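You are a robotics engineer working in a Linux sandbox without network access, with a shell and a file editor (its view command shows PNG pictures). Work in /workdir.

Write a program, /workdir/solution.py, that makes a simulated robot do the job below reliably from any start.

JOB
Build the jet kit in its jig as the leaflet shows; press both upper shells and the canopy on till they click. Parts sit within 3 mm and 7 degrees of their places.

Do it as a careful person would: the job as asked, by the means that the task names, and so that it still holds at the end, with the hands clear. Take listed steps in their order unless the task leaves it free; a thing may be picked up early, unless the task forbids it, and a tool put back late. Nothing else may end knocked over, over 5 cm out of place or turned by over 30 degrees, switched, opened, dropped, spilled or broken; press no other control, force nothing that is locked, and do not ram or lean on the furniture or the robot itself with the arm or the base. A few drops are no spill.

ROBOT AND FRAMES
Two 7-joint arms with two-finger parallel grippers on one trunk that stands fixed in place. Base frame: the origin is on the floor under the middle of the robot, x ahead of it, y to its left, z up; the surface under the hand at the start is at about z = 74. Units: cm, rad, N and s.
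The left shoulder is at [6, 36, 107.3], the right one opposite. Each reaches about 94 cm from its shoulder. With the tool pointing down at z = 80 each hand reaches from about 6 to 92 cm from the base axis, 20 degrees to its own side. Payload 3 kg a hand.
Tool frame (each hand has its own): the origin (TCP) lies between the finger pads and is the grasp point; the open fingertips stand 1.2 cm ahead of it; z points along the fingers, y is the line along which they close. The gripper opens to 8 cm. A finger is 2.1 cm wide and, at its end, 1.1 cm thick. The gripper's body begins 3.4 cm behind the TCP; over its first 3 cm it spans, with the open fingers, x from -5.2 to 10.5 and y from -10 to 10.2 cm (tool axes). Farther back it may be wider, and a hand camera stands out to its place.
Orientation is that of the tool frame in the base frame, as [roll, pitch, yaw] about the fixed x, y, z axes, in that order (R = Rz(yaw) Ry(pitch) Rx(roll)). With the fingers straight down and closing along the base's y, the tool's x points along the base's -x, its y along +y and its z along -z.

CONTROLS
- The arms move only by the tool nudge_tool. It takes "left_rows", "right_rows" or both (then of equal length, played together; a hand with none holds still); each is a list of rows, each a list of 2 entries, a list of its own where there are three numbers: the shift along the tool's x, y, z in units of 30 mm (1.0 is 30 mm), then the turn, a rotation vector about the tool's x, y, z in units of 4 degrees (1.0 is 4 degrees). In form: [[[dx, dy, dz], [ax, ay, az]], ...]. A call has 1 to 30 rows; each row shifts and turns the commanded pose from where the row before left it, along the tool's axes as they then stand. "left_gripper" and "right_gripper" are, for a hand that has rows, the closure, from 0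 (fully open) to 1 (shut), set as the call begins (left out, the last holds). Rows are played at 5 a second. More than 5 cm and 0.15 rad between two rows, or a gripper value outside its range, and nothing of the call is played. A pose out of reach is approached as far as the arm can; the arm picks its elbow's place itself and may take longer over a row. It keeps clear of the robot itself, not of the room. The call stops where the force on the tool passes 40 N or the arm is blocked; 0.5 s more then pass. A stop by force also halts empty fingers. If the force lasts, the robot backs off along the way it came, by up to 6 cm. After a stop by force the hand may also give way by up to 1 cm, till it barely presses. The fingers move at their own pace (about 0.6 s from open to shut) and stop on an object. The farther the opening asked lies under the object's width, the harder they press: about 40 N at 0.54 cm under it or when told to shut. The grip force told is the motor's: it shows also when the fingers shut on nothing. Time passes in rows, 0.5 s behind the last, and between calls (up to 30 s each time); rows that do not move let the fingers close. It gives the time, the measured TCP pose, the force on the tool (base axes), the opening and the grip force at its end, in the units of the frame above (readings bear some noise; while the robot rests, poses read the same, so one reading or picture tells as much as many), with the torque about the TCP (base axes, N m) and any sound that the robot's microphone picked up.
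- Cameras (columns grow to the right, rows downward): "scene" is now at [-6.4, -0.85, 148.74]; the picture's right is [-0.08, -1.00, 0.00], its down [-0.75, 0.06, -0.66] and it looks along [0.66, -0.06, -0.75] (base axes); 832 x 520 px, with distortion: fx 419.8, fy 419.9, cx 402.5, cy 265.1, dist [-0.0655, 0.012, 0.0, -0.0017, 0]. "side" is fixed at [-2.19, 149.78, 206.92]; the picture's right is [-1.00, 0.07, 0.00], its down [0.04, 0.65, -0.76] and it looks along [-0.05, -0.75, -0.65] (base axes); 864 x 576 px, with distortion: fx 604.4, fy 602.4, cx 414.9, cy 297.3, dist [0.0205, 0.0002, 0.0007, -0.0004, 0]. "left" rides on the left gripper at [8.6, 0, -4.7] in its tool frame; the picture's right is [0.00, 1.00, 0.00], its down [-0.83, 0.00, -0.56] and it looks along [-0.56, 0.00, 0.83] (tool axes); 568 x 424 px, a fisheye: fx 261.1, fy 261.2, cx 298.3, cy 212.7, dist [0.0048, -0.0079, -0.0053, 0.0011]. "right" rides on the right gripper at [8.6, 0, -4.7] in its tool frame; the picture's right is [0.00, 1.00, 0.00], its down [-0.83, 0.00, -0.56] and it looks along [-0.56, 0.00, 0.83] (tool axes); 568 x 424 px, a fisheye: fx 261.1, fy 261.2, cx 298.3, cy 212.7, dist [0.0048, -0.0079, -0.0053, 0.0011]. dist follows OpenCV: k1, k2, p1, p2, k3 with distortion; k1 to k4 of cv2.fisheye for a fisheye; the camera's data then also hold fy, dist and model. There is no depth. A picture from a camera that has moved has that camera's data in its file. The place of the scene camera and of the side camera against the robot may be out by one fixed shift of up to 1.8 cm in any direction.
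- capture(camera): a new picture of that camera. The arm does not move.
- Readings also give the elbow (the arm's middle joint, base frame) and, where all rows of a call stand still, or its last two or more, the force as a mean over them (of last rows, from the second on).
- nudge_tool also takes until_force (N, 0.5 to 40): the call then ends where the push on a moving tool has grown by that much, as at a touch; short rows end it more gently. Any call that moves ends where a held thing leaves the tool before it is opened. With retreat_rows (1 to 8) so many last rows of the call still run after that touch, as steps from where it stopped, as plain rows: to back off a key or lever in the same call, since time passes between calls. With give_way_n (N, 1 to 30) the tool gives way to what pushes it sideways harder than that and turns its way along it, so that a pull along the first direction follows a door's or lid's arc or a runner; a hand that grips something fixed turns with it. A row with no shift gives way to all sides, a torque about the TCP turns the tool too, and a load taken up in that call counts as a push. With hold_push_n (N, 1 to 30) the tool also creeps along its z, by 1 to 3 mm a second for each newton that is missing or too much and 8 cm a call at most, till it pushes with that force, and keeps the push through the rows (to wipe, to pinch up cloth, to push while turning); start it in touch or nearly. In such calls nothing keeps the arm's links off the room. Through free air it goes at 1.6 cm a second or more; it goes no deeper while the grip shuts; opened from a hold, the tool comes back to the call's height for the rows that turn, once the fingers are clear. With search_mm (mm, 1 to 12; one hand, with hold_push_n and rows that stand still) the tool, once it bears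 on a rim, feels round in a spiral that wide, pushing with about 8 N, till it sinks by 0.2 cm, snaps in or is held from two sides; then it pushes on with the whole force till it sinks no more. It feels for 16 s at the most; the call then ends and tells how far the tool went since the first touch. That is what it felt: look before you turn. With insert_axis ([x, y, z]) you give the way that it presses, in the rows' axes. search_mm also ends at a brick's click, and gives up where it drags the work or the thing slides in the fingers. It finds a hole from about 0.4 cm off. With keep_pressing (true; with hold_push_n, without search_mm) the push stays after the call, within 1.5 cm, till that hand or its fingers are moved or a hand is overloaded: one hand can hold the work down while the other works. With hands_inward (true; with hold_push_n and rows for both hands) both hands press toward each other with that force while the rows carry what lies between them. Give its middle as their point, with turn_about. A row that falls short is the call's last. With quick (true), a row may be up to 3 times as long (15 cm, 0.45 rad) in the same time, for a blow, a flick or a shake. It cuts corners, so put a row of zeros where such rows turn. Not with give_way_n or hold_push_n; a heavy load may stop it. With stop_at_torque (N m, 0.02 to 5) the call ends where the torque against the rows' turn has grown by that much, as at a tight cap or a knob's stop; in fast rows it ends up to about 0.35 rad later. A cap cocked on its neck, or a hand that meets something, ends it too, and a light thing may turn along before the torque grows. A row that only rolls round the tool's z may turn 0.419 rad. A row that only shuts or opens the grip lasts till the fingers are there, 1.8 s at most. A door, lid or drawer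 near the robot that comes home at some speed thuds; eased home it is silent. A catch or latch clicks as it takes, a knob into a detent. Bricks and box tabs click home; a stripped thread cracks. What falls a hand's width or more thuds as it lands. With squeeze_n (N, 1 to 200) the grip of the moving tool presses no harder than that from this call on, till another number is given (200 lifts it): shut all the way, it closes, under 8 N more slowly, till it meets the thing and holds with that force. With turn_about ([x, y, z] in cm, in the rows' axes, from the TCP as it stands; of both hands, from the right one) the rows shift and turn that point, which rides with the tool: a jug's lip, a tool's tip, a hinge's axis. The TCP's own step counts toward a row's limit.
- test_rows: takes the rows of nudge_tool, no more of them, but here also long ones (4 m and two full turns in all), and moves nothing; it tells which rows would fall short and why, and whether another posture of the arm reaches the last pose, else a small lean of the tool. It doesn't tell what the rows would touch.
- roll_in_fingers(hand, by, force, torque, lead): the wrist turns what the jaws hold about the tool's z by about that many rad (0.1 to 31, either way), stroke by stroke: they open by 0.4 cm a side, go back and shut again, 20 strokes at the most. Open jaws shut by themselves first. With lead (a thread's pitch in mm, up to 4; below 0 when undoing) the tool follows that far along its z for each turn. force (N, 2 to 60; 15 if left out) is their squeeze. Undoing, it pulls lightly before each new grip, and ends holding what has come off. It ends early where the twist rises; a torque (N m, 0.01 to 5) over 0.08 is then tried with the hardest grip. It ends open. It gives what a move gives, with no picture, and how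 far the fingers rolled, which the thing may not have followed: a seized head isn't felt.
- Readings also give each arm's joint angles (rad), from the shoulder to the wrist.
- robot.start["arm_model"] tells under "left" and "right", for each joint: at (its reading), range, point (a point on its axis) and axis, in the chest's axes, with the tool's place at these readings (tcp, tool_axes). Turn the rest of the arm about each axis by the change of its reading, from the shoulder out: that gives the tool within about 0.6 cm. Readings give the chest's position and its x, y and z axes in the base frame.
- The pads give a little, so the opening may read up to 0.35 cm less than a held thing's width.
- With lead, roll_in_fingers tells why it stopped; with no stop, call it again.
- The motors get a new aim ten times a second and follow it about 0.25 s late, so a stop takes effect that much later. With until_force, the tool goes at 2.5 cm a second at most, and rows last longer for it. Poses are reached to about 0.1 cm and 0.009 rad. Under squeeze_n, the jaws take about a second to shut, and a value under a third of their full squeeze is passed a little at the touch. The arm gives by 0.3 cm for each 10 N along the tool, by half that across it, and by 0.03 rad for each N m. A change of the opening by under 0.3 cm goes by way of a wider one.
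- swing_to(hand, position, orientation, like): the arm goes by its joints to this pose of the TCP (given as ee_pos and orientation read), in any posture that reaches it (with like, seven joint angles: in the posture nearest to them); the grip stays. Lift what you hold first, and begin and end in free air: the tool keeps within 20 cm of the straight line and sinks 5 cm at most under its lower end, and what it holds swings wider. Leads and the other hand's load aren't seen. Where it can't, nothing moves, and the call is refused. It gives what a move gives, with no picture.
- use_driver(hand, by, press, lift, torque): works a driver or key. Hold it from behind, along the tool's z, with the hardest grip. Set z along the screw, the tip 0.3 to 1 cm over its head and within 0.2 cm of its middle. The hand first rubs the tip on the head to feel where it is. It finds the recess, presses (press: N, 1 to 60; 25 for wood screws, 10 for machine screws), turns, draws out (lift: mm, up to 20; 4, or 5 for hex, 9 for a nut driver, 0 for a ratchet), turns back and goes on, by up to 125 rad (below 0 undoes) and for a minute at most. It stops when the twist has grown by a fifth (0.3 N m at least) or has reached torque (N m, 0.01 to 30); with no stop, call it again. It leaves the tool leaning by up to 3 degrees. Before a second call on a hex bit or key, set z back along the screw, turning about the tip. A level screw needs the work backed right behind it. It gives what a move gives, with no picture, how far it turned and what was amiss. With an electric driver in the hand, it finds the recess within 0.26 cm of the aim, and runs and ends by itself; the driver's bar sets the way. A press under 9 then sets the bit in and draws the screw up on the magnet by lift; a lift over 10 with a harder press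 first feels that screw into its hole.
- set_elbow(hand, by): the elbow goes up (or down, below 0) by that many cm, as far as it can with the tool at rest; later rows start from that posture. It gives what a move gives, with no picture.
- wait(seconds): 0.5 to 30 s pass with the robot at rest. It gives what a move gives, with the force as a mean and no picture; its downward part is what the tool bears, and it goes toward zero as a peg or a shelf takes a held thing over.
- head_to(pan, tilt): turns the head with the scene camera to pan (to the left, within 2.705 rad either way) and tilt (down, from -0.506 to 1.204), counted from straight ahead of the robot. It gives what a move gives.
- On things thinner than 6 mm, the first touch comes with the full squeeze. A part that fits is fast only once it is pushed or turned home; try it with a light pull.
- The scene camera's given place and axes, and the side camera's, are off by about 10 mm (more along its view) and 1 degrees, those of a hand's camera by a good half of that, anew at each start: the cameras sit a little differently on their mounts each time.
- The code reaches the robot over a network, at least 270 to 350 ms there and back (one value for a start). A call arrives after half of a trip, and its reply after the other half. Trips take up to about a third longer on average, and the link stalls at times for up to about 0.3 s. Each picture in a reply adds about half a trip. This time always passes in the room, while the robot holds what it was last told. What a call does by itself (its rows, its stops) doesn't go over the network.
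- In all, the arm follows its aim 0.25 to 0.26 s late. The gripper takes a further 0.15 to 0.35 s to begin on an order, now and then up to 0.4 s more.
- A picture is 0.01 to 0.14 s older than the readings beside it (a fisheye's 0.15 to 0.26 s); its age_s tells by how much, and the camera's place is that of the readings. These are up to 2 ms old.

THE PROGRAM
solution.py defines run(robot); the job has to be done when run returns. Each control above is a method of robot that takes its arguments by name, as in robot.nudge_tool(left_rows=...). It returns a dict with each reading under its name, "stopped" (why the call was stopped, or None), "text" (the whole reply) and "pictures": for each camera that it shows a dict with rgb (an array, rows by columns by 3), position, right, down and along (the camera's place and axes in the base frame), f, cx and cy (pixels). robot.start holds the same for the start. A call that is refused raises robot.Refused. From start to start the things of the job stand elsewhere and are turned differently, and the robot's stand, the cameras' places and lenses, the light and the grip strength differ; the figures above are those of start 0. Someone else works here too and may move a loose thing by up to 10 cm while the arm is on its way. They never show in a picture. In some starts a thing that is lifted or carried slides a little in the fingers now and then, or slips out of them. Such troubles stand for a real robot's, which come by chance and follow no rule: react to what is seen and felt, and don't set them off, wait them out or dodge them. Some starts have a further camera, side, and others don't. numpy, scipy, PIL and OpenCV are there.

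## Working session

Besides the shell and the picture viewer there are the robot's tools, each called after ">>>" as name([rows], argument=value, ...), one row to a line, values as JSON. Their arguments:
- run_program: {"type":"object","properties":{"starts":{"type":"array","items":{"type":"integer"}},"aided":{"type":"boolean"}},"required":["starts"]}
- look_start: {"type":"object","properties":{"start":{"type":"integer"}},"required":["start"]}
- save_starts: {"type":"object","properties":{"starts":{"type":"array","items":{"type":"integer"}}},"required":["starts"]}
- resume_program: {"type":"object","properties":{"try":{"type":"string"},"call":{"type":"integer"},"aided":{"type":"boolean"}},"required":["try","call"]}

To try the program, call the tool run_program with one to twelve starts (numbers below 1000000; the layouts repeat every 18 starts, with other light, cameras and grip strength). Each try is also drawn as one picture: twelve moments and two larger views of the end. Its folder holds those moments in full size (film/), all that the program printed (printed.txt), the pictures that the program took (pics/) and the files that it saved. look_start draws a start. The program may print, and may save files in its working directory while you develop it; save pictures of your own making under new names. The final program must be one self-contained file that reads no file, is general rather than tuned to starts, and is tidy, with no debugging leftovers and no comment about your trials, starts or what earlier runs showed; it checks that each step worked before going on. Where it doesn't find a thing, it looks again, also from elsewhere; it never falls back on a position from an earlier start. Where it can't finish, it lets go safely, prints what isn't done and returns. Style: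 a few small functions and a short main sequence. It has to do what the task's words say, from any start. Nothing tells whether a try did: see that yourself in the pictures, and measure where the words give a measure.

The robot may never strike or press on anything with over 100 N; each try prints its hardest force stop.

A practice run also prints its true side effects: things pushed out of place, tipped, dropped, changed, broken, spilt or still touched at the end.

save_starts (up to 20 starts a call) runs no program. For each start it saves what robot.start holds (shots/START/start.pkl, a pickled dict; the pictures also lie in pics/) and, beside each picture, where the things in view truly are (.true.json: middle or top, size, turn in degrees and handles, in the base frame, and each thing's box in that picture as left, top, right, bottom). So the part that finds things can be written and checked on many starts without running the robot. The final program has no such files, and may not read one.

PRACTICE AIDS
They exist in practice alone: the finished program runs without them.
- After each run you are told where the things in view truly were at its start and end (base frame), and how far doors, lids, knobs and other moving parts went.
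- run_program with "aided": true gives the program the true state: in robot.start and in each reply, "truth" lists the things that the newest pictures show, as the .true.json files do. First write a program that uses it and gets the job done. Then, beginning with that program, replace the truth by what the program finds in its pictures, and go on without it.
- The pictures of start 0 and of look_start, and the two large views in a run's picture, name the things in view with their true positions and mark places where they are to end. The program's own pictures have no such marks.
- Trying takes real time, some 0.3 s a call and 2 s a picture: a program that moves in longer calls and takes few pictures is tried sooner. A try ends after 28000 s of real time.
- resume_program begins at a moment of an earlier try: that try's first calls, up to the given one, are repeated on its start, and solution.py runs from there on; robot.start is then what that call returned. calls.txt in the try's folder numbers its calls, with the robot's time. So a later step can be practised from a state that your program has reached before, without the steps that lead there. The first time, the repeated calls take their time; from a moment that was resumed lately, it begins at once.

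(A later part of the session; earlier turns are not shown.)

```bash
cd /workdir; cat src/a_base.py src/e_fit.py src/f_find.py
```

```text
"""Build the swing-wing trainer kit in its jig.

The hand cameras are calibrated on the grid of the cutting mat. Each part is found by matching its
shape to pictures, gripped where the hand has room both at the part and at its place, measured again
in the fingers, eased in by touch, and looked at afterwards. Lengths are in cm, angles in degrees.
A part's frame has x aft, y to starboard and z up; the jet's and the mat's have z = 0 on the mat.
"""
import itertools
import re
from contextlib import suppress
from dataclasses import dataclass
from functools import cache, cached_property

import cv2
import numpy as np
from numpy.linalg import inv, norm
from scipy.spatial import ConvexHull, KDTree
from scipy.spatial.transform import Rotation

cv2.setNumThreads(1)


class Trouble(Exception):
    """A step did not work out."""


class Lost(Trouble):
    """A part was sought everywhere in vain."""


class NoRoom(Trouble):
    """No hand can take any of the poses that would do."""


# ---------------------------------------------------------------- poses

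@cache
def turn(x=0, y=0, z=0):
    return Rotation.from_euler("xyz", (x, y, z), degrees=True).as_matrix()


def pose(at=(0, 0, 0), axes=np.eye(3)):
    result = np.eye(4)
    result[:3, :3], result[:3, 3] = axes, at
    return result


def twist(step):
    """The pose for a shift and a rotation vector (rad)."""
    return pose(step[:3], Rotation.from_rotvec(step[3:]).as_matrix())


def difference(start, end):
    """The shift and rotation vector that lead from one pose to another, in the axes of the first."""
    step = inv(start) @ end
    return np.r_[step[:3, 3], Rotation.from_matrix(step[:3, :3]).as_rotvec()]


def shifted(frame, by):
    return pose(frame[:3, 3] + by, frame[:3, :3])


def between(start, end, count):
    step = difference(start, end)
    return [start @ twist(step * share) for share in np.linspace(0, 1, count + 1)[1:]]


def moved(frame, points):
    return np.asarray(points) @ frame[:3, :3].T + frame[:3, 3]


def unit(vectors):
    return vectors / (norm(vectors, axis=-1, keepdims=True) + 1e-12)


def dot(a, b):
    return np.einsum("...i,...i", a, b)


def lattice(*axes):
    return np.stack(np.meshgrid(*axes, indexing="ij"), -1).astype(float)


UP = np.array([0.0, 0.0, 1.0])
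FINGERS_DOWN = turn(y=180)


# ---------------------------------------------------------------- matching shapes to pictures

NOTHING = np.zeros((0, 3, 3))


def edges_beside(picture, points, along, reach):
    """Across each edge point: pixels per cm of shift, and the offsets and strengths of the picture's edges."""
    pixels = picture.project(points[:, None] + np.vstack([np.zeros(3), .05 * np.eye(3)]))
    slope = (pixels[:, 1:] - pixels[:, :1]) / .05
    tangent = unit(np.einsum("ni,nij->nj", along, slope))
    normal, steps = tangent[:, ::-1] * (-1, 1), np.arange(-reach - 1, reach + 1.1, .5)
    line = pixels[:, :1] + normal[:, None] * steps[:, None]
    profile = sum(picture.sample(picture.plain, line + k * tangent[:, None]).astype(np.float32) for k in (-1, 0, 1)) / 3
    change = norm(profile[:, 2:] - profile[:, :-2], axis=2) / (profile.mean((1, 2))[:, None] + 25)
    before, at, after = change[:, :-2], change[:, 1:-1], change[:, 2:]
    peak = (at >= before) & (at > after)
    offsets = steps[2:-2] + peak * .25 * (before - after) / np.minimum(before - 2 * at + after, -1e-9)
    return dot(slope, normal[:, None]), offsets, peak * at ** 2 / (at ** 2 + .12 ** 2)


def refine(shape, guess, pictures, spread, axes=np.eye(3), reaches=(7, 4, 2), others=NOTHING):
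    """Move a shape till its edges lie on those in the pictures; gives the pose and the share of edges found.

    spread says how far the guess may be out along (cm) and about (degrees) the given axes.
    """
    where, total, support = guess, np.zeros(6), 0
    stiffness = np.diag(4 / np.r_[spread[:3], np.radians(spread[3:])] ** 2)
    for reach in reaches:
        pivot, parts = pose(moved(where, shape.centre), axes), []
        for picture in pictures:
            points, along, weight = shape.visible_edges(where, picture, others)
            if len(points):
                points = moved(where, points)
                slope, offsets, strength = edges_beside(picture, points, along @ where[:3, :3].T, reach)
                parts.append((np.c_[slope @ axes, np.cross(points - pivot[:3, 3], slope) @ axes], offsets, strength, weight))
        if not parts:
            return guess, 0
        slope, offsets, strength, weight = map(np.concatenate, zip(*parts))
        step = np.zeros(6)
        for blur in np.geomspace(.45 * reach, .7, 8):
            pull = strength * np.exp(-.5 * ((offsets - (slope @ step)[:, None]) / blur) ** 2)
            found = pull.sum(1)
            weighted = slope.T * weight / (found + .15)
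            step = np.linalg.solve(weighted * found @ slope + stiffness, weighted @ dot(pull, offsets) - stiffness @ total)
        where, total = pivot @ twist(step) @ inv(pivot) @ where, total + step
        support = np.average(np.minimum(found, 1), weights=weight)
    return where, support


class Imprint:
    """The edges of a held part just as one picture shows them; it serves as the part's shape in later pictures."""

    def __init__(self, shape, where, picture):
        self.seen, self.support = refine(shape, where, [picture], (.08, .04, .04, 1, 1, 1), picture.tool[:3, :3], (4, 2))
        points, along, _ = shape.visible_edges(self.seen, picture, NOTHING)
        points, along = moved(self.seen, points), along @ self.seen[:3, :3].T
        slope, offsets, strength = edges_beside(picture, points, along, 2)
        best = np.arange(len(points)), (strength * np.exp(-offsets ** 2 / 12)).argmax(1)
        points, plain = points + slope * (offsets[best] / dot(slope, slope))[:, None], strength[best] > .25
        self.centre, self.edges, self.along = shape.centre, moved(inv(where), points[plain]), along[plain] @ where[:3, :3]

    def visible_edges(self, *_):
        return self.edges, self.along, np.ones(len(self.edges))


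# ---------------------------------------------------------------- finding parts

CELL = .25
TALLEST_TEMPLATE = 4.5
SHAKY_RESTS = {"canopy": [turn(x=180)], "fin": [turn(y=76), turn(y=-130)]}


@cache
def rests(kind):
    """The ways a part can lie on a level surface, upright first."""
    shape = SHAPES[kind]
    hull, found = ConvexHull(shape.corners), [pose((0, 0, -shape.corners[:, 2].min()))]
    for face in hull.equations[np.argsort(-hull.equations[:, 3])]:
        axes = Rotation.align_vectors([-UP], [face[:3]])[0].as_matrix()
        points, centre = shape.corners @ axes.T, axes @ shape.centre
        feet = points[points[:, 2] < points[:, 2].min() + .08]
        margin = -(ConvexHull(feet[:, :2], qhull_options="QJ").equations @ np.r_[centre[:2], 1]).max()
        alike = [rest[2, :3] @ same[:3, :3] @ axes[2] > .97 for rest in found for same in symmetries(kind)]
        if margin > .2 * (centre[2] - feet[0, 2]) and not any(alike) and (kind not in ROUND or abs(axes[2, 0]) > .9):
            found.append(pose((0, 0, -points[:, 2].min()), axes))
    return found + [pose((0, 0, -(shape.corners @ axes[2]).min()), axes) for axes in SHAKY_RESTS.get(kind, [])]


def leanings(shape, rest, both_ways):
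    """Poses in which a part leans out of a rest about one of its axes, or also about both."""
    steps = np.minimum(20, np.degrees(2.6 / np.ptp(moved(rest, shape.corners), axis=0)[1::-1]))
    angles = itertools.product(*(step * np.arange(-(28 // step), 28 // step + 1) for step in steps))
    poses = [pose(axes=turn(x, y)) @ rest for x, y in angles if (x or y) and (both_ways or not x * y)]
    return [shifted(where, -UP * moved(where, shape.corners)[:, 2].min()) for where in poses]


def spread_out(items, count):
    return items[np.linspace(0, len(items) - 1, min(count, len(items))).astype(int)]


@cache
def templates(kind, tumbled):
    """Templates of a part in its rests and, second, leaning: out of the upright rest or, if it has tumbled, out of any."""
    shape = SHAPES[kind]
    leaning = [where for rest in rests(kind)[:None if tumbled else 1] for where in leanings(shape, rest, tumbled)]
    return [[template(shape, where) for where in poses] for poses in (rests(kind), leaning)]


def template(shape, rest):
    """What shows of a resting part from above (skin and paints, edges and ways, the ground around), and its underside."""
    rest, span = shifted(rest, -moved(rest, shape.centre) * (1, 1, 0)), np.arange(-12, 12, .2)
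    eye, cloud = moved(inv(rest), (0, 0, 40)), moved(rest, shape.cloud)
    skin = np.flatnonzero(~hidden(shape.skin, eye, shape.triangles) & (np.abs(shape.normals @ rest[2, :3]) > .3))
    edges = np.flatnonzero(~hidden(shape.edges, eye, shape.triangles) & (np.abs(shape.along @ rest[2, :3]) < .7)
                           & (shape.outline(eye) | shape.sharp))
    skin, edges, around = spread_out(skin, 50), spread_out(edges, 60), lattice(span, span, [0]).reshape(-1, 3)
    distance = KDTree(cloud * (1, 1, 0)).query(around, distance_upper_bound=1)[0]
    along, cloud = shape.along[edges] @ rest[:3, :3].T, cloud[cloud[:, 2].argsort()]
    underside = cloud[np.unique((2.5 * cloud[:, :2] / shape.radius).round(), axis=0, return_index=True)[1]]
    return (moved(rest, shape.skin[skin]), shape.paints[skin], moved(rest, shape.edges[edges]),
            np.degrees(np.arctan2(along[:, 1], along[:, 0])), around[spread_out(np.flatnonzero(np.abs(distance - .7) < .1), 30)],
            underside, rest)


class Sweep:
    """What a set of pictures shows on levels over a patch of the bench: paints, ways of edges and bare ground.

    A part may lie on the ground or, in a sweep with some rise, up to so high on other things.
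    """

    def __init__(self, pictures, mat, corners, margin=11, rise=0):
        corners = np.clip(corners, *TABLE_CORNERS)
        self.xs, self.ys = (np.arange(low - margin, high + margin, CELL) for low, high in corners.T)
        self.pictures, self.mat, self.spots, self.rise = pictures, mat, lattice(self.xs, self.ys, [0])[:, :, 0], rise
        self.levels, self.inside = np.arange(-MAT_THICKNESS, rise + TALLEST_TEMPLATE + .1, .5), within(corners, self.spots)
        total = np.zeros((len(self.levels), len(self.xs), len(self.ys), len(PAINTS) + 3), np.float32)
        for picture in pictures:
            self.add(total, picture)
        total /= total[..., -1:] + .01
        *paints, cosine, sine, _ = np.moveaxis(total, -1, 0)
        ways = [np.float16(np.cos(angle) * cosine + np.sin(angle) * sine) for angle in np.arange(8) * np.pi / 4]
        self.volume = np.stack([np.maximum(*paints[:2]), *paints[1:], *ways], out=np.empty((len(PAINTS) + 8, *sine.shape), np.float16))
        self.edginess = cv2.blur(np.hypot(cosine, sine)[2:7].mean(0), (7, 7)) * self.inside

    def add(self, total, picture):
        eye = moved(inv(self.mat), picture.eye)
        near = tuple(slice(*np.searchsorted(axis, (at - 1.2 * eye[2], at + 1.2 * eye[2])))
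                     for axis, at in zip((self.xs, self.ys), eye))
        spots, smooth = self.spots[near], cv2.GaussianBlur(picture.plain, (0, 0), 1).astype(np.float32)
        if min(spots.shape[:2]) < 3:
            return
        weight = np.float32(1 + (norm(spots[..., :2] - eye[:2], axis=-1) / eye[2]) ** 2) ** -4
        odds = odds_table()[picture.tones(self.mat)]
        for level, z in zip(total, self.levels):
            pixels = picture.project(moved(self.mat, spots + z * UP))
            view = picture.sample(smooth, pixels)
            across, along = np.gradient(view, axis=(0, 1)) / (view.mean(2, keepdims=True) + 25)
            edge = np.dstack([dot(along, along) - dot(across, across), -2 * dot(across, along)])
            edge /= np.hypot(edge[..., :1], edge[..., 1:]) + .08 ** 2
            layers = np.dstack([picture.sample(odds, pixels) / np.float32(255), edge, np.ones_like(weight)])
            level[near] += layers * (weight * picture.shows(pixels))[..., None]

    def cells(self, offsets):
        return (offsets[:, :2] / CELL).round().astype(int) @ (len(self.ys), 1)

    def relief(self, points):
        """The height over each spot of the ground or of the highest of some points."""
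        heights = np.float32(np.where(within(MAT_CORNERS, self.spots), 0, -MAT_THICKNESS))
        points = points[within(self.spots[[0, -1], [0, -1], :2], points)]
        np.maximum.at(heights.ravel(), self.cells(points - self.spots[0, 0]), points[:, 2] - .2)
        return cv2.morphologyEx(heights, cv2.MORPH_CLOSE, np.ones((3, 3))).ravel()

    def likely_spots(self, shape, taken):
        """Spots where the middle of a shape may be: away from taken points or, in a sweep with some rise, close to them."""
        clearance = KDTree(taken * (1, 1, 0)).query(self.spots, distance_upper_bound=shape.radius)[0]
        if self.rise:
            return self.spots[self.inside & (clearance < shape.radius)]
        paints = self.volume[np.bincount(shape.paints).argmax(), 1:7].mean(0, np.float32)
        promise = cv2.dilate(cv2.blur(paints, (5, 5)) + .2, np.ones((7, 7))) * np.minimum(self.edginess, .2) * (clearance > .8)
        return self.spots.reshape(-1, 3)[np.argsort(-promise.ravel())[:min(7000, np.count_nonzero(promise > 0))]]

    def matches(self, pattern, spots, relief, yaws):
        """The best spots for a template that is let down onto a relief, at each yaw, with their scores."""
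        skin, paints, edges, ways, around, underside, rest = pattern
        points, flat, cells = np.vstack([skin, around, edges]), self.volume.ravel(), self.cells(spots - self.spots[0, 0])[:, None]
        weights = np.float32(np.concatenate([np.full(len(p), w / len(p)) for p, w in ((skin, 1.5), (around, .8), (edges, 2))]))
        levels = (2 * np.clip(points[:, 2], 0, TALLEST_TEMPLATE)).round().astype(int)
        for yaw in yaws if len(spots) else ():
            bases = (relief[cells + self.cells(underside @ turn(z=yaw).T)] - np.float32(underside[:, 2])).max(1)
            bases = np.clip((2 * bases).round() / 2, -MAT_THICKNESS, self.rise)
            starts = cells + np.searchsorted(self.levels, bases)[:, None] * len(relief)
            channels = np.r_[paints, 0 * around[:, 0], len(PAINTS) + ((ways + yaw) / 22.5).round() % 8].astype(int)
            offsets = (channels * len(self.levels) + levels) * len(relief) + self.cells(points @ turn(z=yaw).T)
            some = np.argsort(-flat[starts + offsets[::5]] @ weights[::5])[:300]
            scores = flat[starts[some] + offsets] @ weights
            for _ in range(3):
                best = some[scores.argmax()]
                yield scores.max(), pose(spots[best] + bases[best] * UP, turn(z=yaw)) @ rest
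                scores[norm(spots[some] - spots[best], axis=1) < 2.5] = -9

    def proposals(self, kind, taken):
        """For the few best sites, the best upright and other poses (in the mat's frame) of a part."""
        shape, found, sites = SHAPES[kind], [], []
        spots, yaws = self.likely_spots(shape, taken), np.arange(0, 360, 360 / (int(14 * shape.radius) + 6))
        uneven = within(MAT_CORNERS, spots, -shape.radius) & ~within(MAT_CORNERS, spots, 1) | (self.rise > 0)
        relief = self.relief(taken if self.rise else taken[:0])
        for patterns, allowed in zip(templates(kind, self.rise > 0), (spots, spots[uneven])):
            found += [match for pattern in patterns for match in self.matches(pattern, allowed, relief, yaws)]
        for _, where in sorted(found, key=lambda entry: -entry[0])[:20000]:
            centre = moved(where, shape.centre)
            site = next((site for site in sites if norm((site[0] - centre)[:2]) < 2.5), None)
            if site is None and len(sites) < 5:
                sites.append(site := (centre, [], []))
            like = site and site[1 + (where[2, 2] > .9999)]
            if site and len(like) < 4 and all(apart(kind, where, other) > .2 * shape.radius + .5 for other in like):
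                like.append(where)
        return [poses for _, *poses in sites]


def apart(kind, first, second):
    """How far the corners of a part lie apart, at most, between two poses."""
    corners = spread_out(SHAPES[kind].corners, 16)
    return min(norm(moved(first @ same, corners) - moved(second, corners), axis=1).max() for same in symmetries(kind))


def likeness(shape, where, pictures, mat, others=NOTHING):
    """How well the colours in the pictures agree with the paints of a shape."""
    chosen, agreed, total = spread_out(np.arange(len(shape.skin)), 400), 0, 1e-6
    for picture in pictures:
        seen = chosen[shape.in_sight(shape.skin[chosen], where, picture, others)]
        if len(seen):
            points = moved(where, shape.skin[seen])
            facing = np.abs(dot(unit(points - picture.eye), shape.normals[seen] @ where[:3, :3].T))
            columns, rows = picture.project(points).round().astype(int).T
            odds = odds_table()[picture.tones(mat)[rows, columns], shape.paints[seen]]
            agreed, total = agreed + facing @ odds / 255, total + facing.sum()
    return agreed / total


@dataclass
class Match:
    where: np.ndarray
    quality: float


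NO_MATCH = Match(np.eye(4), 0)


def nearest(pictures, point, count=4):
    showing = [picture for picture in pictures if picture.shows(picture.project(point[None]))[0]]
    return sorted(showing, key=lambda picture: norm(picture.eye - point))[:count]


def matched(kind, guess, pictures, mat, spread=(.5, .5, .4, 8, 8, 8), others=NOTHING):
    shape = SHAPES[kind]
    pictures = nearest(pictures, moved(guess, shape.centre))
    where, support = refine(shape, guess, pictures, spread, others=others)
    upright = where[2, 2] > .8 or kind in ROUND
    return Match(where, support * likeness(shape, where, pictures, mat, others) * (1 if upright else .85))


def best_of(matches):
    return max(matches, key=lambda match: match.quality, default=NO_MATCH)


def exposure(shape, where, pictures, others):
    """The share of a shape's outside that other things leave in sight."""
    points = spread_out(shape.skin, 150)
    free, seen = (sum(shape.in_sight(points, where, picture, triangles).sum() for picture in pictures)
                  for triangles in (NOTHING, others))
    return seen / max(free, 1)


def search(kind, sweep, taken, hiders, centres):
    """The best match for a part in a sweep, away from the centres of other things; hiders gives their triangles near a point."""
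    def tried(guess):
        centre = moved(sweep.mat @ guess, SHAPES[kind].centre)
        pictures, others = nearest(sweep.pictures, centre), hiders(centre)
        match = matched(kind, sweep.mat @ guess, pictures, sweep.mat, others=others)
        if any(norm(moved(match.where, SHAPES[kind].centre) - other) < .8 for other in centres):
            return NO_MATCH
        return Match(match.where, match.quality * min(1, exposure(SHAPES[kind], match.where, pictures, others) / .7) ** 2)
    sites = [(best_of(tried(poses[0]) for poses in site if poses), site) for site in sweep.proposals(kind, taken)]
    return best_of(match for first, site in sorted(sites, key=lambda entry: -entry[0].quality)[:2]
                   for match in [first, *(tried(guess) for poses in site for guess in poses[1:])])
```

```bash
cd /workdir; cat src/i_look.py
```

```text
# ---------------------------------------------------------------- looking

PRESENT = .22
USUAL = {"tub": .44, "ballast": .27, "seat": .41, "intake": .48, "engine": .41, "tailplane": .57, "spar": .62, "front shell": .48,
         "rear shell": .5, "fin": .38, "canopy": .6, "nozzle": .4, "nose cone": .56, "starboard wing": .8, "port wing": .8}
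PRESENT_ON_JET = {"ballast": .35, "canopy": .38, "front shell": .3, "engine": .28, "nozzle": .28}
WHOLE_BENCH = np.array([(-58, -21), (62, 27.0)])


def glimpse_mat(bench):
    """A first idea of where the mat is, from the head's camera."""
    for arm in bench.arms:
        bench.park(arm)
    for pan, tilt in ((0, .85), (.3, .85), (-.3, .85), (0, 1.1), (0, .6)):
        bench.robot.head_to(pan=pan, tilt=tilt)
        mat = mat_outline([Picture(bench.robot.capture(camera="scene")["pictures"]["scene"])], bench.mat, .4)
        if mat is not None:
            return mat
    raise Trouble("the cutting mat is not in sight")


def fly_over(bench, arm, height=23):
    """Pictures of an arm's half of the bench, with the camera turned differently for each."""
    columns, way = ((-44, -27, -10), -1) if arm.side == "left" else ((41, 24, 7), 1)
    spots = [(x, y, 0) for y, order in ((-15, 1), (0, -1), (15, 1)) for x in columns[::order]]
    return [picture for count, spot in enumerate(moved(bench.table, spots))
            for picture in bench.view(arm, spot + height * UP, spot, way * (26 * count - 30))]


def on_grid(grid, rough):
    """The mat's frame from a frame on any crossing of its grid and a rough idea of it."""
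    lines = (moved(inv(grid), rough[:3, 3])[:2] + GRID_CROSSING) / GRID_PITCH
    return grid @ pose((*lines.round() * GRID_PITCH - GRID_CROSSING, 0))


def survey(bench):
    """Calibrate the hand cameras, and find the mat, the hull and the parts; True once that is done."""
    bench.mat = bench.table = glimpse_mat(bench)
    pictures = []
    for arm in bench.arms:
        arm.mount = arm.given_mount
        own = fly_over(bench, arm)
        grid, pictures = calibrate(arm, own, bench.mat), pictures + own
    rough = mat_outline(pictures, bench.mat, .3)
    bench.mat = bench.table = bench.fixtures.where = on_grid(grid, bench.mat if rough is None else rough)
    bench.hull.where = refine(SHAPES["hull"], bench.mat, nearest(pictures, bench.mat[:3, 3], 6), (.2, .2, .02, .1, .1, 1))[0]
    for kind, places in CRADLES.items():
        for thing, at in zip([thing for thing in bench.parts if thing.kind == kind], places):
            thing.where = bench.mat @ pose(at)
    sweep = Sweep(pictures, bench.mat, WHOLE_BENCH)
    for thing in sorted(bench.parts, key=lambda thing: -thing.shape.radius):
        if thing.where is None:
            match = find(bench, thing, sweep)
            note("found", thing.kind, match)
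            thing.where = match.where if match.quality > PRESENT else None
    return True


def find(bench, thing, sweep, *ruled_out):
    """The best match for a part in a sweep, away from other things and from points that are ruled out."""
    taken = np.vstack([moved(bench.table, SURROUNDINGS), *(other.cloud for other in bench.known(thing)), *ruled_out])
    centres = [other.centre for other in bench.known(thing, bench.fixtures)]
    return search(thing.kind, sweep, moved(inv(bench.mat), taken), lambda point: bench.in_the_way(point, thing), centres)


def follow_mat(bench, pictures):
    """Take up a small shift of the mat from the grid in some pictures."""
    grid = bench.mat @ pose((*GRID_CROSSING, 0))
    for _ in range(2):
        marks = [grid_marks(picture, grid) for picture in pictures]
        for spread in (12, 6, 3, 1.5, .7):
            axis, place, pixel, slope = grid_equations(pictures, marks, grid)
            if min(np.bincount(axis, minlength=2)) < 30:
                return
            step = grid_step(axis, place, pixel, slope[:, 6:], spread)[0]
            grid = grid @ twist([*step[:2], 0, 0, 0, step[2]])
    bench.shift_mat(grid @ pose((*-GRID_CROSSING, 0)))


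def cradle_under(bench, kind, where):
    """The point of the cradle that holds a part in a pose, or None."""
    return next((at for at in moved(bench.mat, CRADLES.get(kind, np.zeros((0, 3)))) if norm(at - where[:3, 3]) < .6), None)


def rested(bench, kind, where, pictures, others):
    """A measured pose made level where the part plainly lies flat on the ground or in its cradle."""
    shape, centre = SHAPES[kind], moved(where, SHAPES[kind].centre)
    if kind in ROUND and abs(where[2, 0]) < .7:
        where = where @ pose(axes=turn(x=-np.degrees(np.arctan2(where[2, 1], where[2, 2]))))
    rest = max(rests(kind), key=lambda rest: rest[2, :3] @ where[2, :3])
    tilt = Rotation.align_vectors([UP], [where[:3, :3] @ rest[2, :3]])[0]
    level = pose(centre, tilt.as_matrix()) @ pose(-centre) @ where
    cradle = cradle_under(bench, kind, where)
    rise = bench.ground(centre) - moved(level, shape.corners)[:, 2].min() if cradle is None else cradle[2] - level[2, 3]
    off = max(tilt.magnitude() * shape.radius / (.2 + .01 * shape.radius), abs(rise) / .25)
    level, support = refine(shape, shifted(level, rise * UP), pictures, (.2, .2, .005, .05, .05, 3), reaches=(4, 2), others=others)
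    as_measured = refine(shape, where, pictures, (.1, .1, .1, 1, 1, 1), reaches=(2,), others=others)[1]
    return level if off < 1 or off < 3 and support > .92 * as_measured else where


def askew(shape, where):
    """Poses near one, as of a part that has caught on a rim."""
    middle, tilt = pose(shape.centre), min(.25, .8 / shape.radius)
    return [where @ middle @ twist(np.r_[.55 * side + .25 * UP, lean * np.cross(UP, side)]) @ inv(middle)
            for side in np.vstack([np.eye(3)[:2], -np.eye(3)[:2]]) for lean in (-tilt, tilt)]


def close_look(bench, thing, guess):
    """The match for a loose part that may lie near a guess, from close by; of no quality if it is not there."""
    thing.where, centre = guess, moved(guess, thing.shape.centre)
    pictures = bench.views_of(centre, max(12, 1.7 * thing.shape.radius))
    others, on_jet = bench.in_the_way(centre, thing), bench.on_jet(guess, thing.shape)
    match = best_of(matched(thing.kind, where, pictures, bench.mat, others=others)
                    for where in [guess] + askew(thing.shape, guess) * on_jet)
    if pictures and (thing.kind not in CRADLES or not is_sure(thing, match)):
        patch = moved(inv(bench.mat), centre)[:2] + [[-1.5], [1.5]]
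        match = best_of([match, find(bench, thing, Sweep(pictures, bench.mat, patch, thing.shape.radius + 2))])
    if match.quality:
        upturned = match.where @ pose(thing.shape.centre, turn(x=180)) @ pose(-thing.shape.centre)
        match = best_of([match, matched(thing.kind, upturned, pictures, bench.mat, others=others)])
    for _ in range(3 if match.quality else 0):
        match = best_of([match, matched(thing.kind, match.where, pictures, bench.mat, others=others)])
    note("close", thing.kind, match)
    enough = PRESENT_ON_JET.get(thing.kind, PRESENT) if bench.on_jet(match.where, thing.shape) else PRESENT
    enough *= 1 if cradle_under(bench, thing.kind, match.where) is None else .65
    return Match(rested(bench, thing.kind, match.where, pictures, others), match.quality) if match.quality > enough else NO_MATCH


def is_sure(thing, match):
    return match.quality > .72 * USUAL[thing.kind]


def found_in(bench, thing, sweep, tried):
    """The best two poses for a part in a sweep, away from the points that were tried before."""
    for _ in range(2):
        match = find(bench, thing, sweep, *tried)
        note("wide", thing.kind, sweep.rise, match)
        if match.quality < .7 * PRESENT:
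            return
        yield match.where
        tried.append(moved(match.where, thing.shape.cloud))


def guesses_near(bench, thing, last, tried):
    """Where a part may be: where it was last, on the ground near there, in its place, or on other things."""
    yield last
    centre = np.r_[moved(last, thing.shape.centre)[:2], bench.mat[2, 3]]
    pictures, patch = bench.views_of(centre, 21, 4), moved(inv(bench.mat), centre)[:2] + [[-13], [13]]
    yield from found_in(bench, thing, Sweep(pictures, bench.mat, patch), tried)
    free = [bench.place(step) for step in LEAFLET if step.kind == thing.kind and not bench.is_done(step)]
    yield from (place for place in free if norm((place[:3, 3] - centre)[:2]) < 10)
    yield from found_in(bench, thing, Sweep(pictures, bench.mat, patch, rise=6), [])


def guesses_anywhere(bench, thing, tried):
    for height in (21, 25):
        pictures = [picture for arm in bench.arms for picture in fly_over(bench, arm, height)]
        yield from found_in(bench, thing, Sweep(pictures, bench.mat, WHOLE_BENCH), tried)


def locate(bench, thing):
    """Measure a loose part, wherever it has got to; a poor match is taken only if there is no better one near by."""
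    best, tried = NO_MATCH, []
    near = () if thing.where is None else guesses_near(bench, thing, thing.where, tried)
    for guesses in (near, guesses_anywhere(bench, thing, tried)):
        for guess in guesses:
            best = best_of([best, close_look(bench, thing, guess)])
            if is_sure(thing, best):
                break
        thing.where = best.where if best.quality else None
        if best.quality:
            return
    raise Lost(f"the {thing.kind} is nowhere to be seen")


def review(bench, point):
    """Look round a point, and find anew the loose parts that were near it and are not there any more."""
    pictures = bench.views_of(point, 21, 4)
    for thing in sorted(bench.loose(), key=lambda thing: -thing.shape.radius):
        if norm((thing.centre - point)[:2]) < 17:
            match = matched(thing.kind, thing.where, pictures, bench.mat, others=bench.in_the_way(thing.centre, thing))
            note("review", thing.kind, match, apart(thing.kind, thing.where, match.where))
            if match.quality < .8 * PRESENT or norm(moved(match.where, thing.shape.centre) - thing.centre) > .4:
                with suppress(Lost):
                    locate(bench, thing)


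def take_imprint(bench, arm, least_exposure=.8):
    """Note how the held part looks between the fingers; False if it is hidden, or does not show as it should."""
    thing, picture = arm.load, arm.picture()
    where = picture.tool @ arm.held
    arm.imprint = Imprint(thing.shape, where, picture)
    in_sight = exposure(thing.shape, where, [picture], bench.in_the_way(thing.centre, thing))
    note("held", thing.kind, in_sight, arm.imprint.support, likeness(thing.shape, arm.imprint.seen, [picture], bench.mat), difference(arm.held, inv(picture.tool) @ arm.imprint.seen))
    return in_sight >= least_exposure and arm.imprint.support > .2 and likeness(thing.shape, arm.imprint.seen, [picture], bench.mat) > .04


def track_held(arm, picture):
    """Take up a slide of the held part in the fingers, if its imprint fits clearly better elsewhere."""
    def fitted(slide, spread, reaches):
        guess = picture.tool @ twist(slide) @ arm.held
        where, support = refine(arm.imprint, guess, [picture], spread, picture.tool[:3, :3], reaches)
        return Match(inv(picture.tool) @ where, support - .12 * apart(arm.load.kind, inv(picture.tool) @ where, arm.held))
    still, slid = fitted(np.zeros(6), (.01, .01, .01, .1, .1, .1), (2,)), NO_MATCH
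    for yaws, enough in (([0], .65), ((-.08, .08), .45)):
        if max(still.quality, slid.quality) < enough:
            slides = itertools.product(np.arange(-.8, .9, .4), [0], (-.4, 0, .4, .8), [0], np.arange(-.3, .4, .15), yaws)
            slid = best_of([slid, *(fitted(np.array(slide), (.2, .06, .2, 2, 5, 2), (5, 2)) for slide in slides)])
    note("track", arm.load.kind, len(arm.imprint.edges), still, slid, difference(arm.held, slid.where) if slid.quality else "")
    sank = (picture.tool @ (arm.held - slid.where))[2, 3] > .2
    if slid.quality > (1.22 if sank else 1.4) * still.quality + .03:
        arm.held = slid.where
    arm.load.where = picture.tool @ arm.held
    if max(still.quality, slid.quality) < .28:
        raise Trouble(f"the {arm.load.kind} has shifted in the fingers")


def measure_fitted(bench, thing, pictures, play):
    """Refine the pose of the hull, or of a part that sits level on it, by about so much."""
    spread = (play, play, .005, .05, .05, 20 * play / thing.shape.radius + .2)
    thing.where = refine(thing.shape, thing.where, pictures, spread, bench.mat[:3, :3], (7, 4, 2) if play > .09 else (3, 2),
                         bench.in_the_way(thing.centre, thing))[0]


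def misfit(bench, step, where):
    """How far a pose of a part stands out of the place of a step, how far aside it is, and by how many degrees it is turned."""
    place, middle = bench.place(step), pose(SHAPES[step.kind].centre)
    where = min((where @ same for same in symmetries(step.kind)), key=lambda where: norm(where - place))
    error = difference(place @ middle, where @ middle)
    note("misfit", step.kind, error)
    return -error[:3] @ step.way, norm(np.cross(error[:3], step.way)), np.degrees(norm(error[4:] if step.kind in ROUND else error[3:]))


def is_home(bench, step, where, out=0.0):
    """Whether a pose of a part is that of a step, or stands out of it by no more than so much."""
    proud, aside, angle = misfit(bench, step, where)
    most_aside, most_angle = (.65, 10) if not step.way[2] else (.45, 8) if step.depth > .8 else (.28, 6)
    return -.4 < proud < min(.22, .55 * step.depth) + out and aside < most_aside + min(out, .1) and angle < most_angle


def seen_home(bench, thing, step, pictures, out=0.0):
    """Whether pictures show a part in the place of a step rather than caught beside it; updates its pose."""
    place, others = bench.place(step), bench.in_the_way(bench.place(step)[:3, 3], thing)
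    proud = [place @ pose(-np.array(step.way) * out) for out in np.arange(.4, step.depth + .4, .5)]
    seated = matched(thing.kind, place, pictures, bench.mat, (.2, .2, .15, 2, 2, 3), others)
    rival = best_of(matched(thing.kind, where, pictures, bench.mat, others=others) for where in proud + askew(thing.shape, place))
    note("sits", thing.kind, seated, rival, difference(place, rival.where))
    match = seated if seated.quality > .87 * rival.quality else rival
    thing.where = match.where
    return is_home(bench, step, match.where, out) and match.quality > .5 * PRESENT


def look_at_jet(bench, point, height):
    """Pictures of a point on the jet from several sides; the mat and the hull are measured anew in them."""
    for last in (False, False, True):
        pictures = bench.views_of(point, height)
        follow_mat(bench, pictures)
        body = next((thing for thing in bench.parts if thing.kind == "rear shell" and thing.step), bench.hull)
        seen = refine(body.shape, body.where, pictures, (.2, .15, .1, .7, .5, 1), bench.mat[:3, :3], others=bench.in_the_way(point, body))
        hull = seen[0] @ inv(body.where) @ bench.hull.where
        if last or (hull - bench.mat)[2, 3] < .35:
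            break
        note("riding", difference(bench.mat, hull), seen[1])
        reseat_hull(bench, hull)
    measure_fitted(bench, bench.hull, pictures, .1)
    return pictures


def sight_spar(bench, step):
    """Measure how the bare end of the spar stands, since the spar has some play in the hull."""
    spar = bench.host(step)
    pictures = look_at_jet(bench, moved(bench.place(step), -2.5 * np.array(step.way)), 11)
    before = spar.where
    spar.where = refine(spar.shape, spar.where, pictures, (.08, .03, .005, 1.5, .05, 1), bench.mat[:3, :3], (4, 2),
                        bench.in_the_way(spar.centre, spar))[0]
    note("spar", difference(before, spar.where), difference(bench.hull.where @ pose((5.39, 0, 2.62)), spar.where))


def look_at_place(bench, step):
    """Pictures of the place of a step, in which the part that takes it is measured anew."""
    shape, host = SHAPES[step.kind], bench.host(step)
    pictures = look_at_jet(bench, moved(bench.place(step), shape.centre), max(12, 1.5 * shape.radius))
    if step.host == "spar":
        host.where = bench.place(host.step)
    elif step.host != "hull":
        measure_fitted(bench, host, pictures, .08)
    return pictures


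def inspect(bench, thing, step, out=0.0):
    """Look closely at a part that was let go in its place, and tell whether it sits there; a click has told already."""
    pictures = look_at_place(bench, step)
    if not seen_home(bench, thing, step, pictures, out) and not step.clicks:
        return False
    if step.way[2]:
        thing.where = bench.place(step)
        measure_fitted(bench, thing, pictures, .15)
    return True
```

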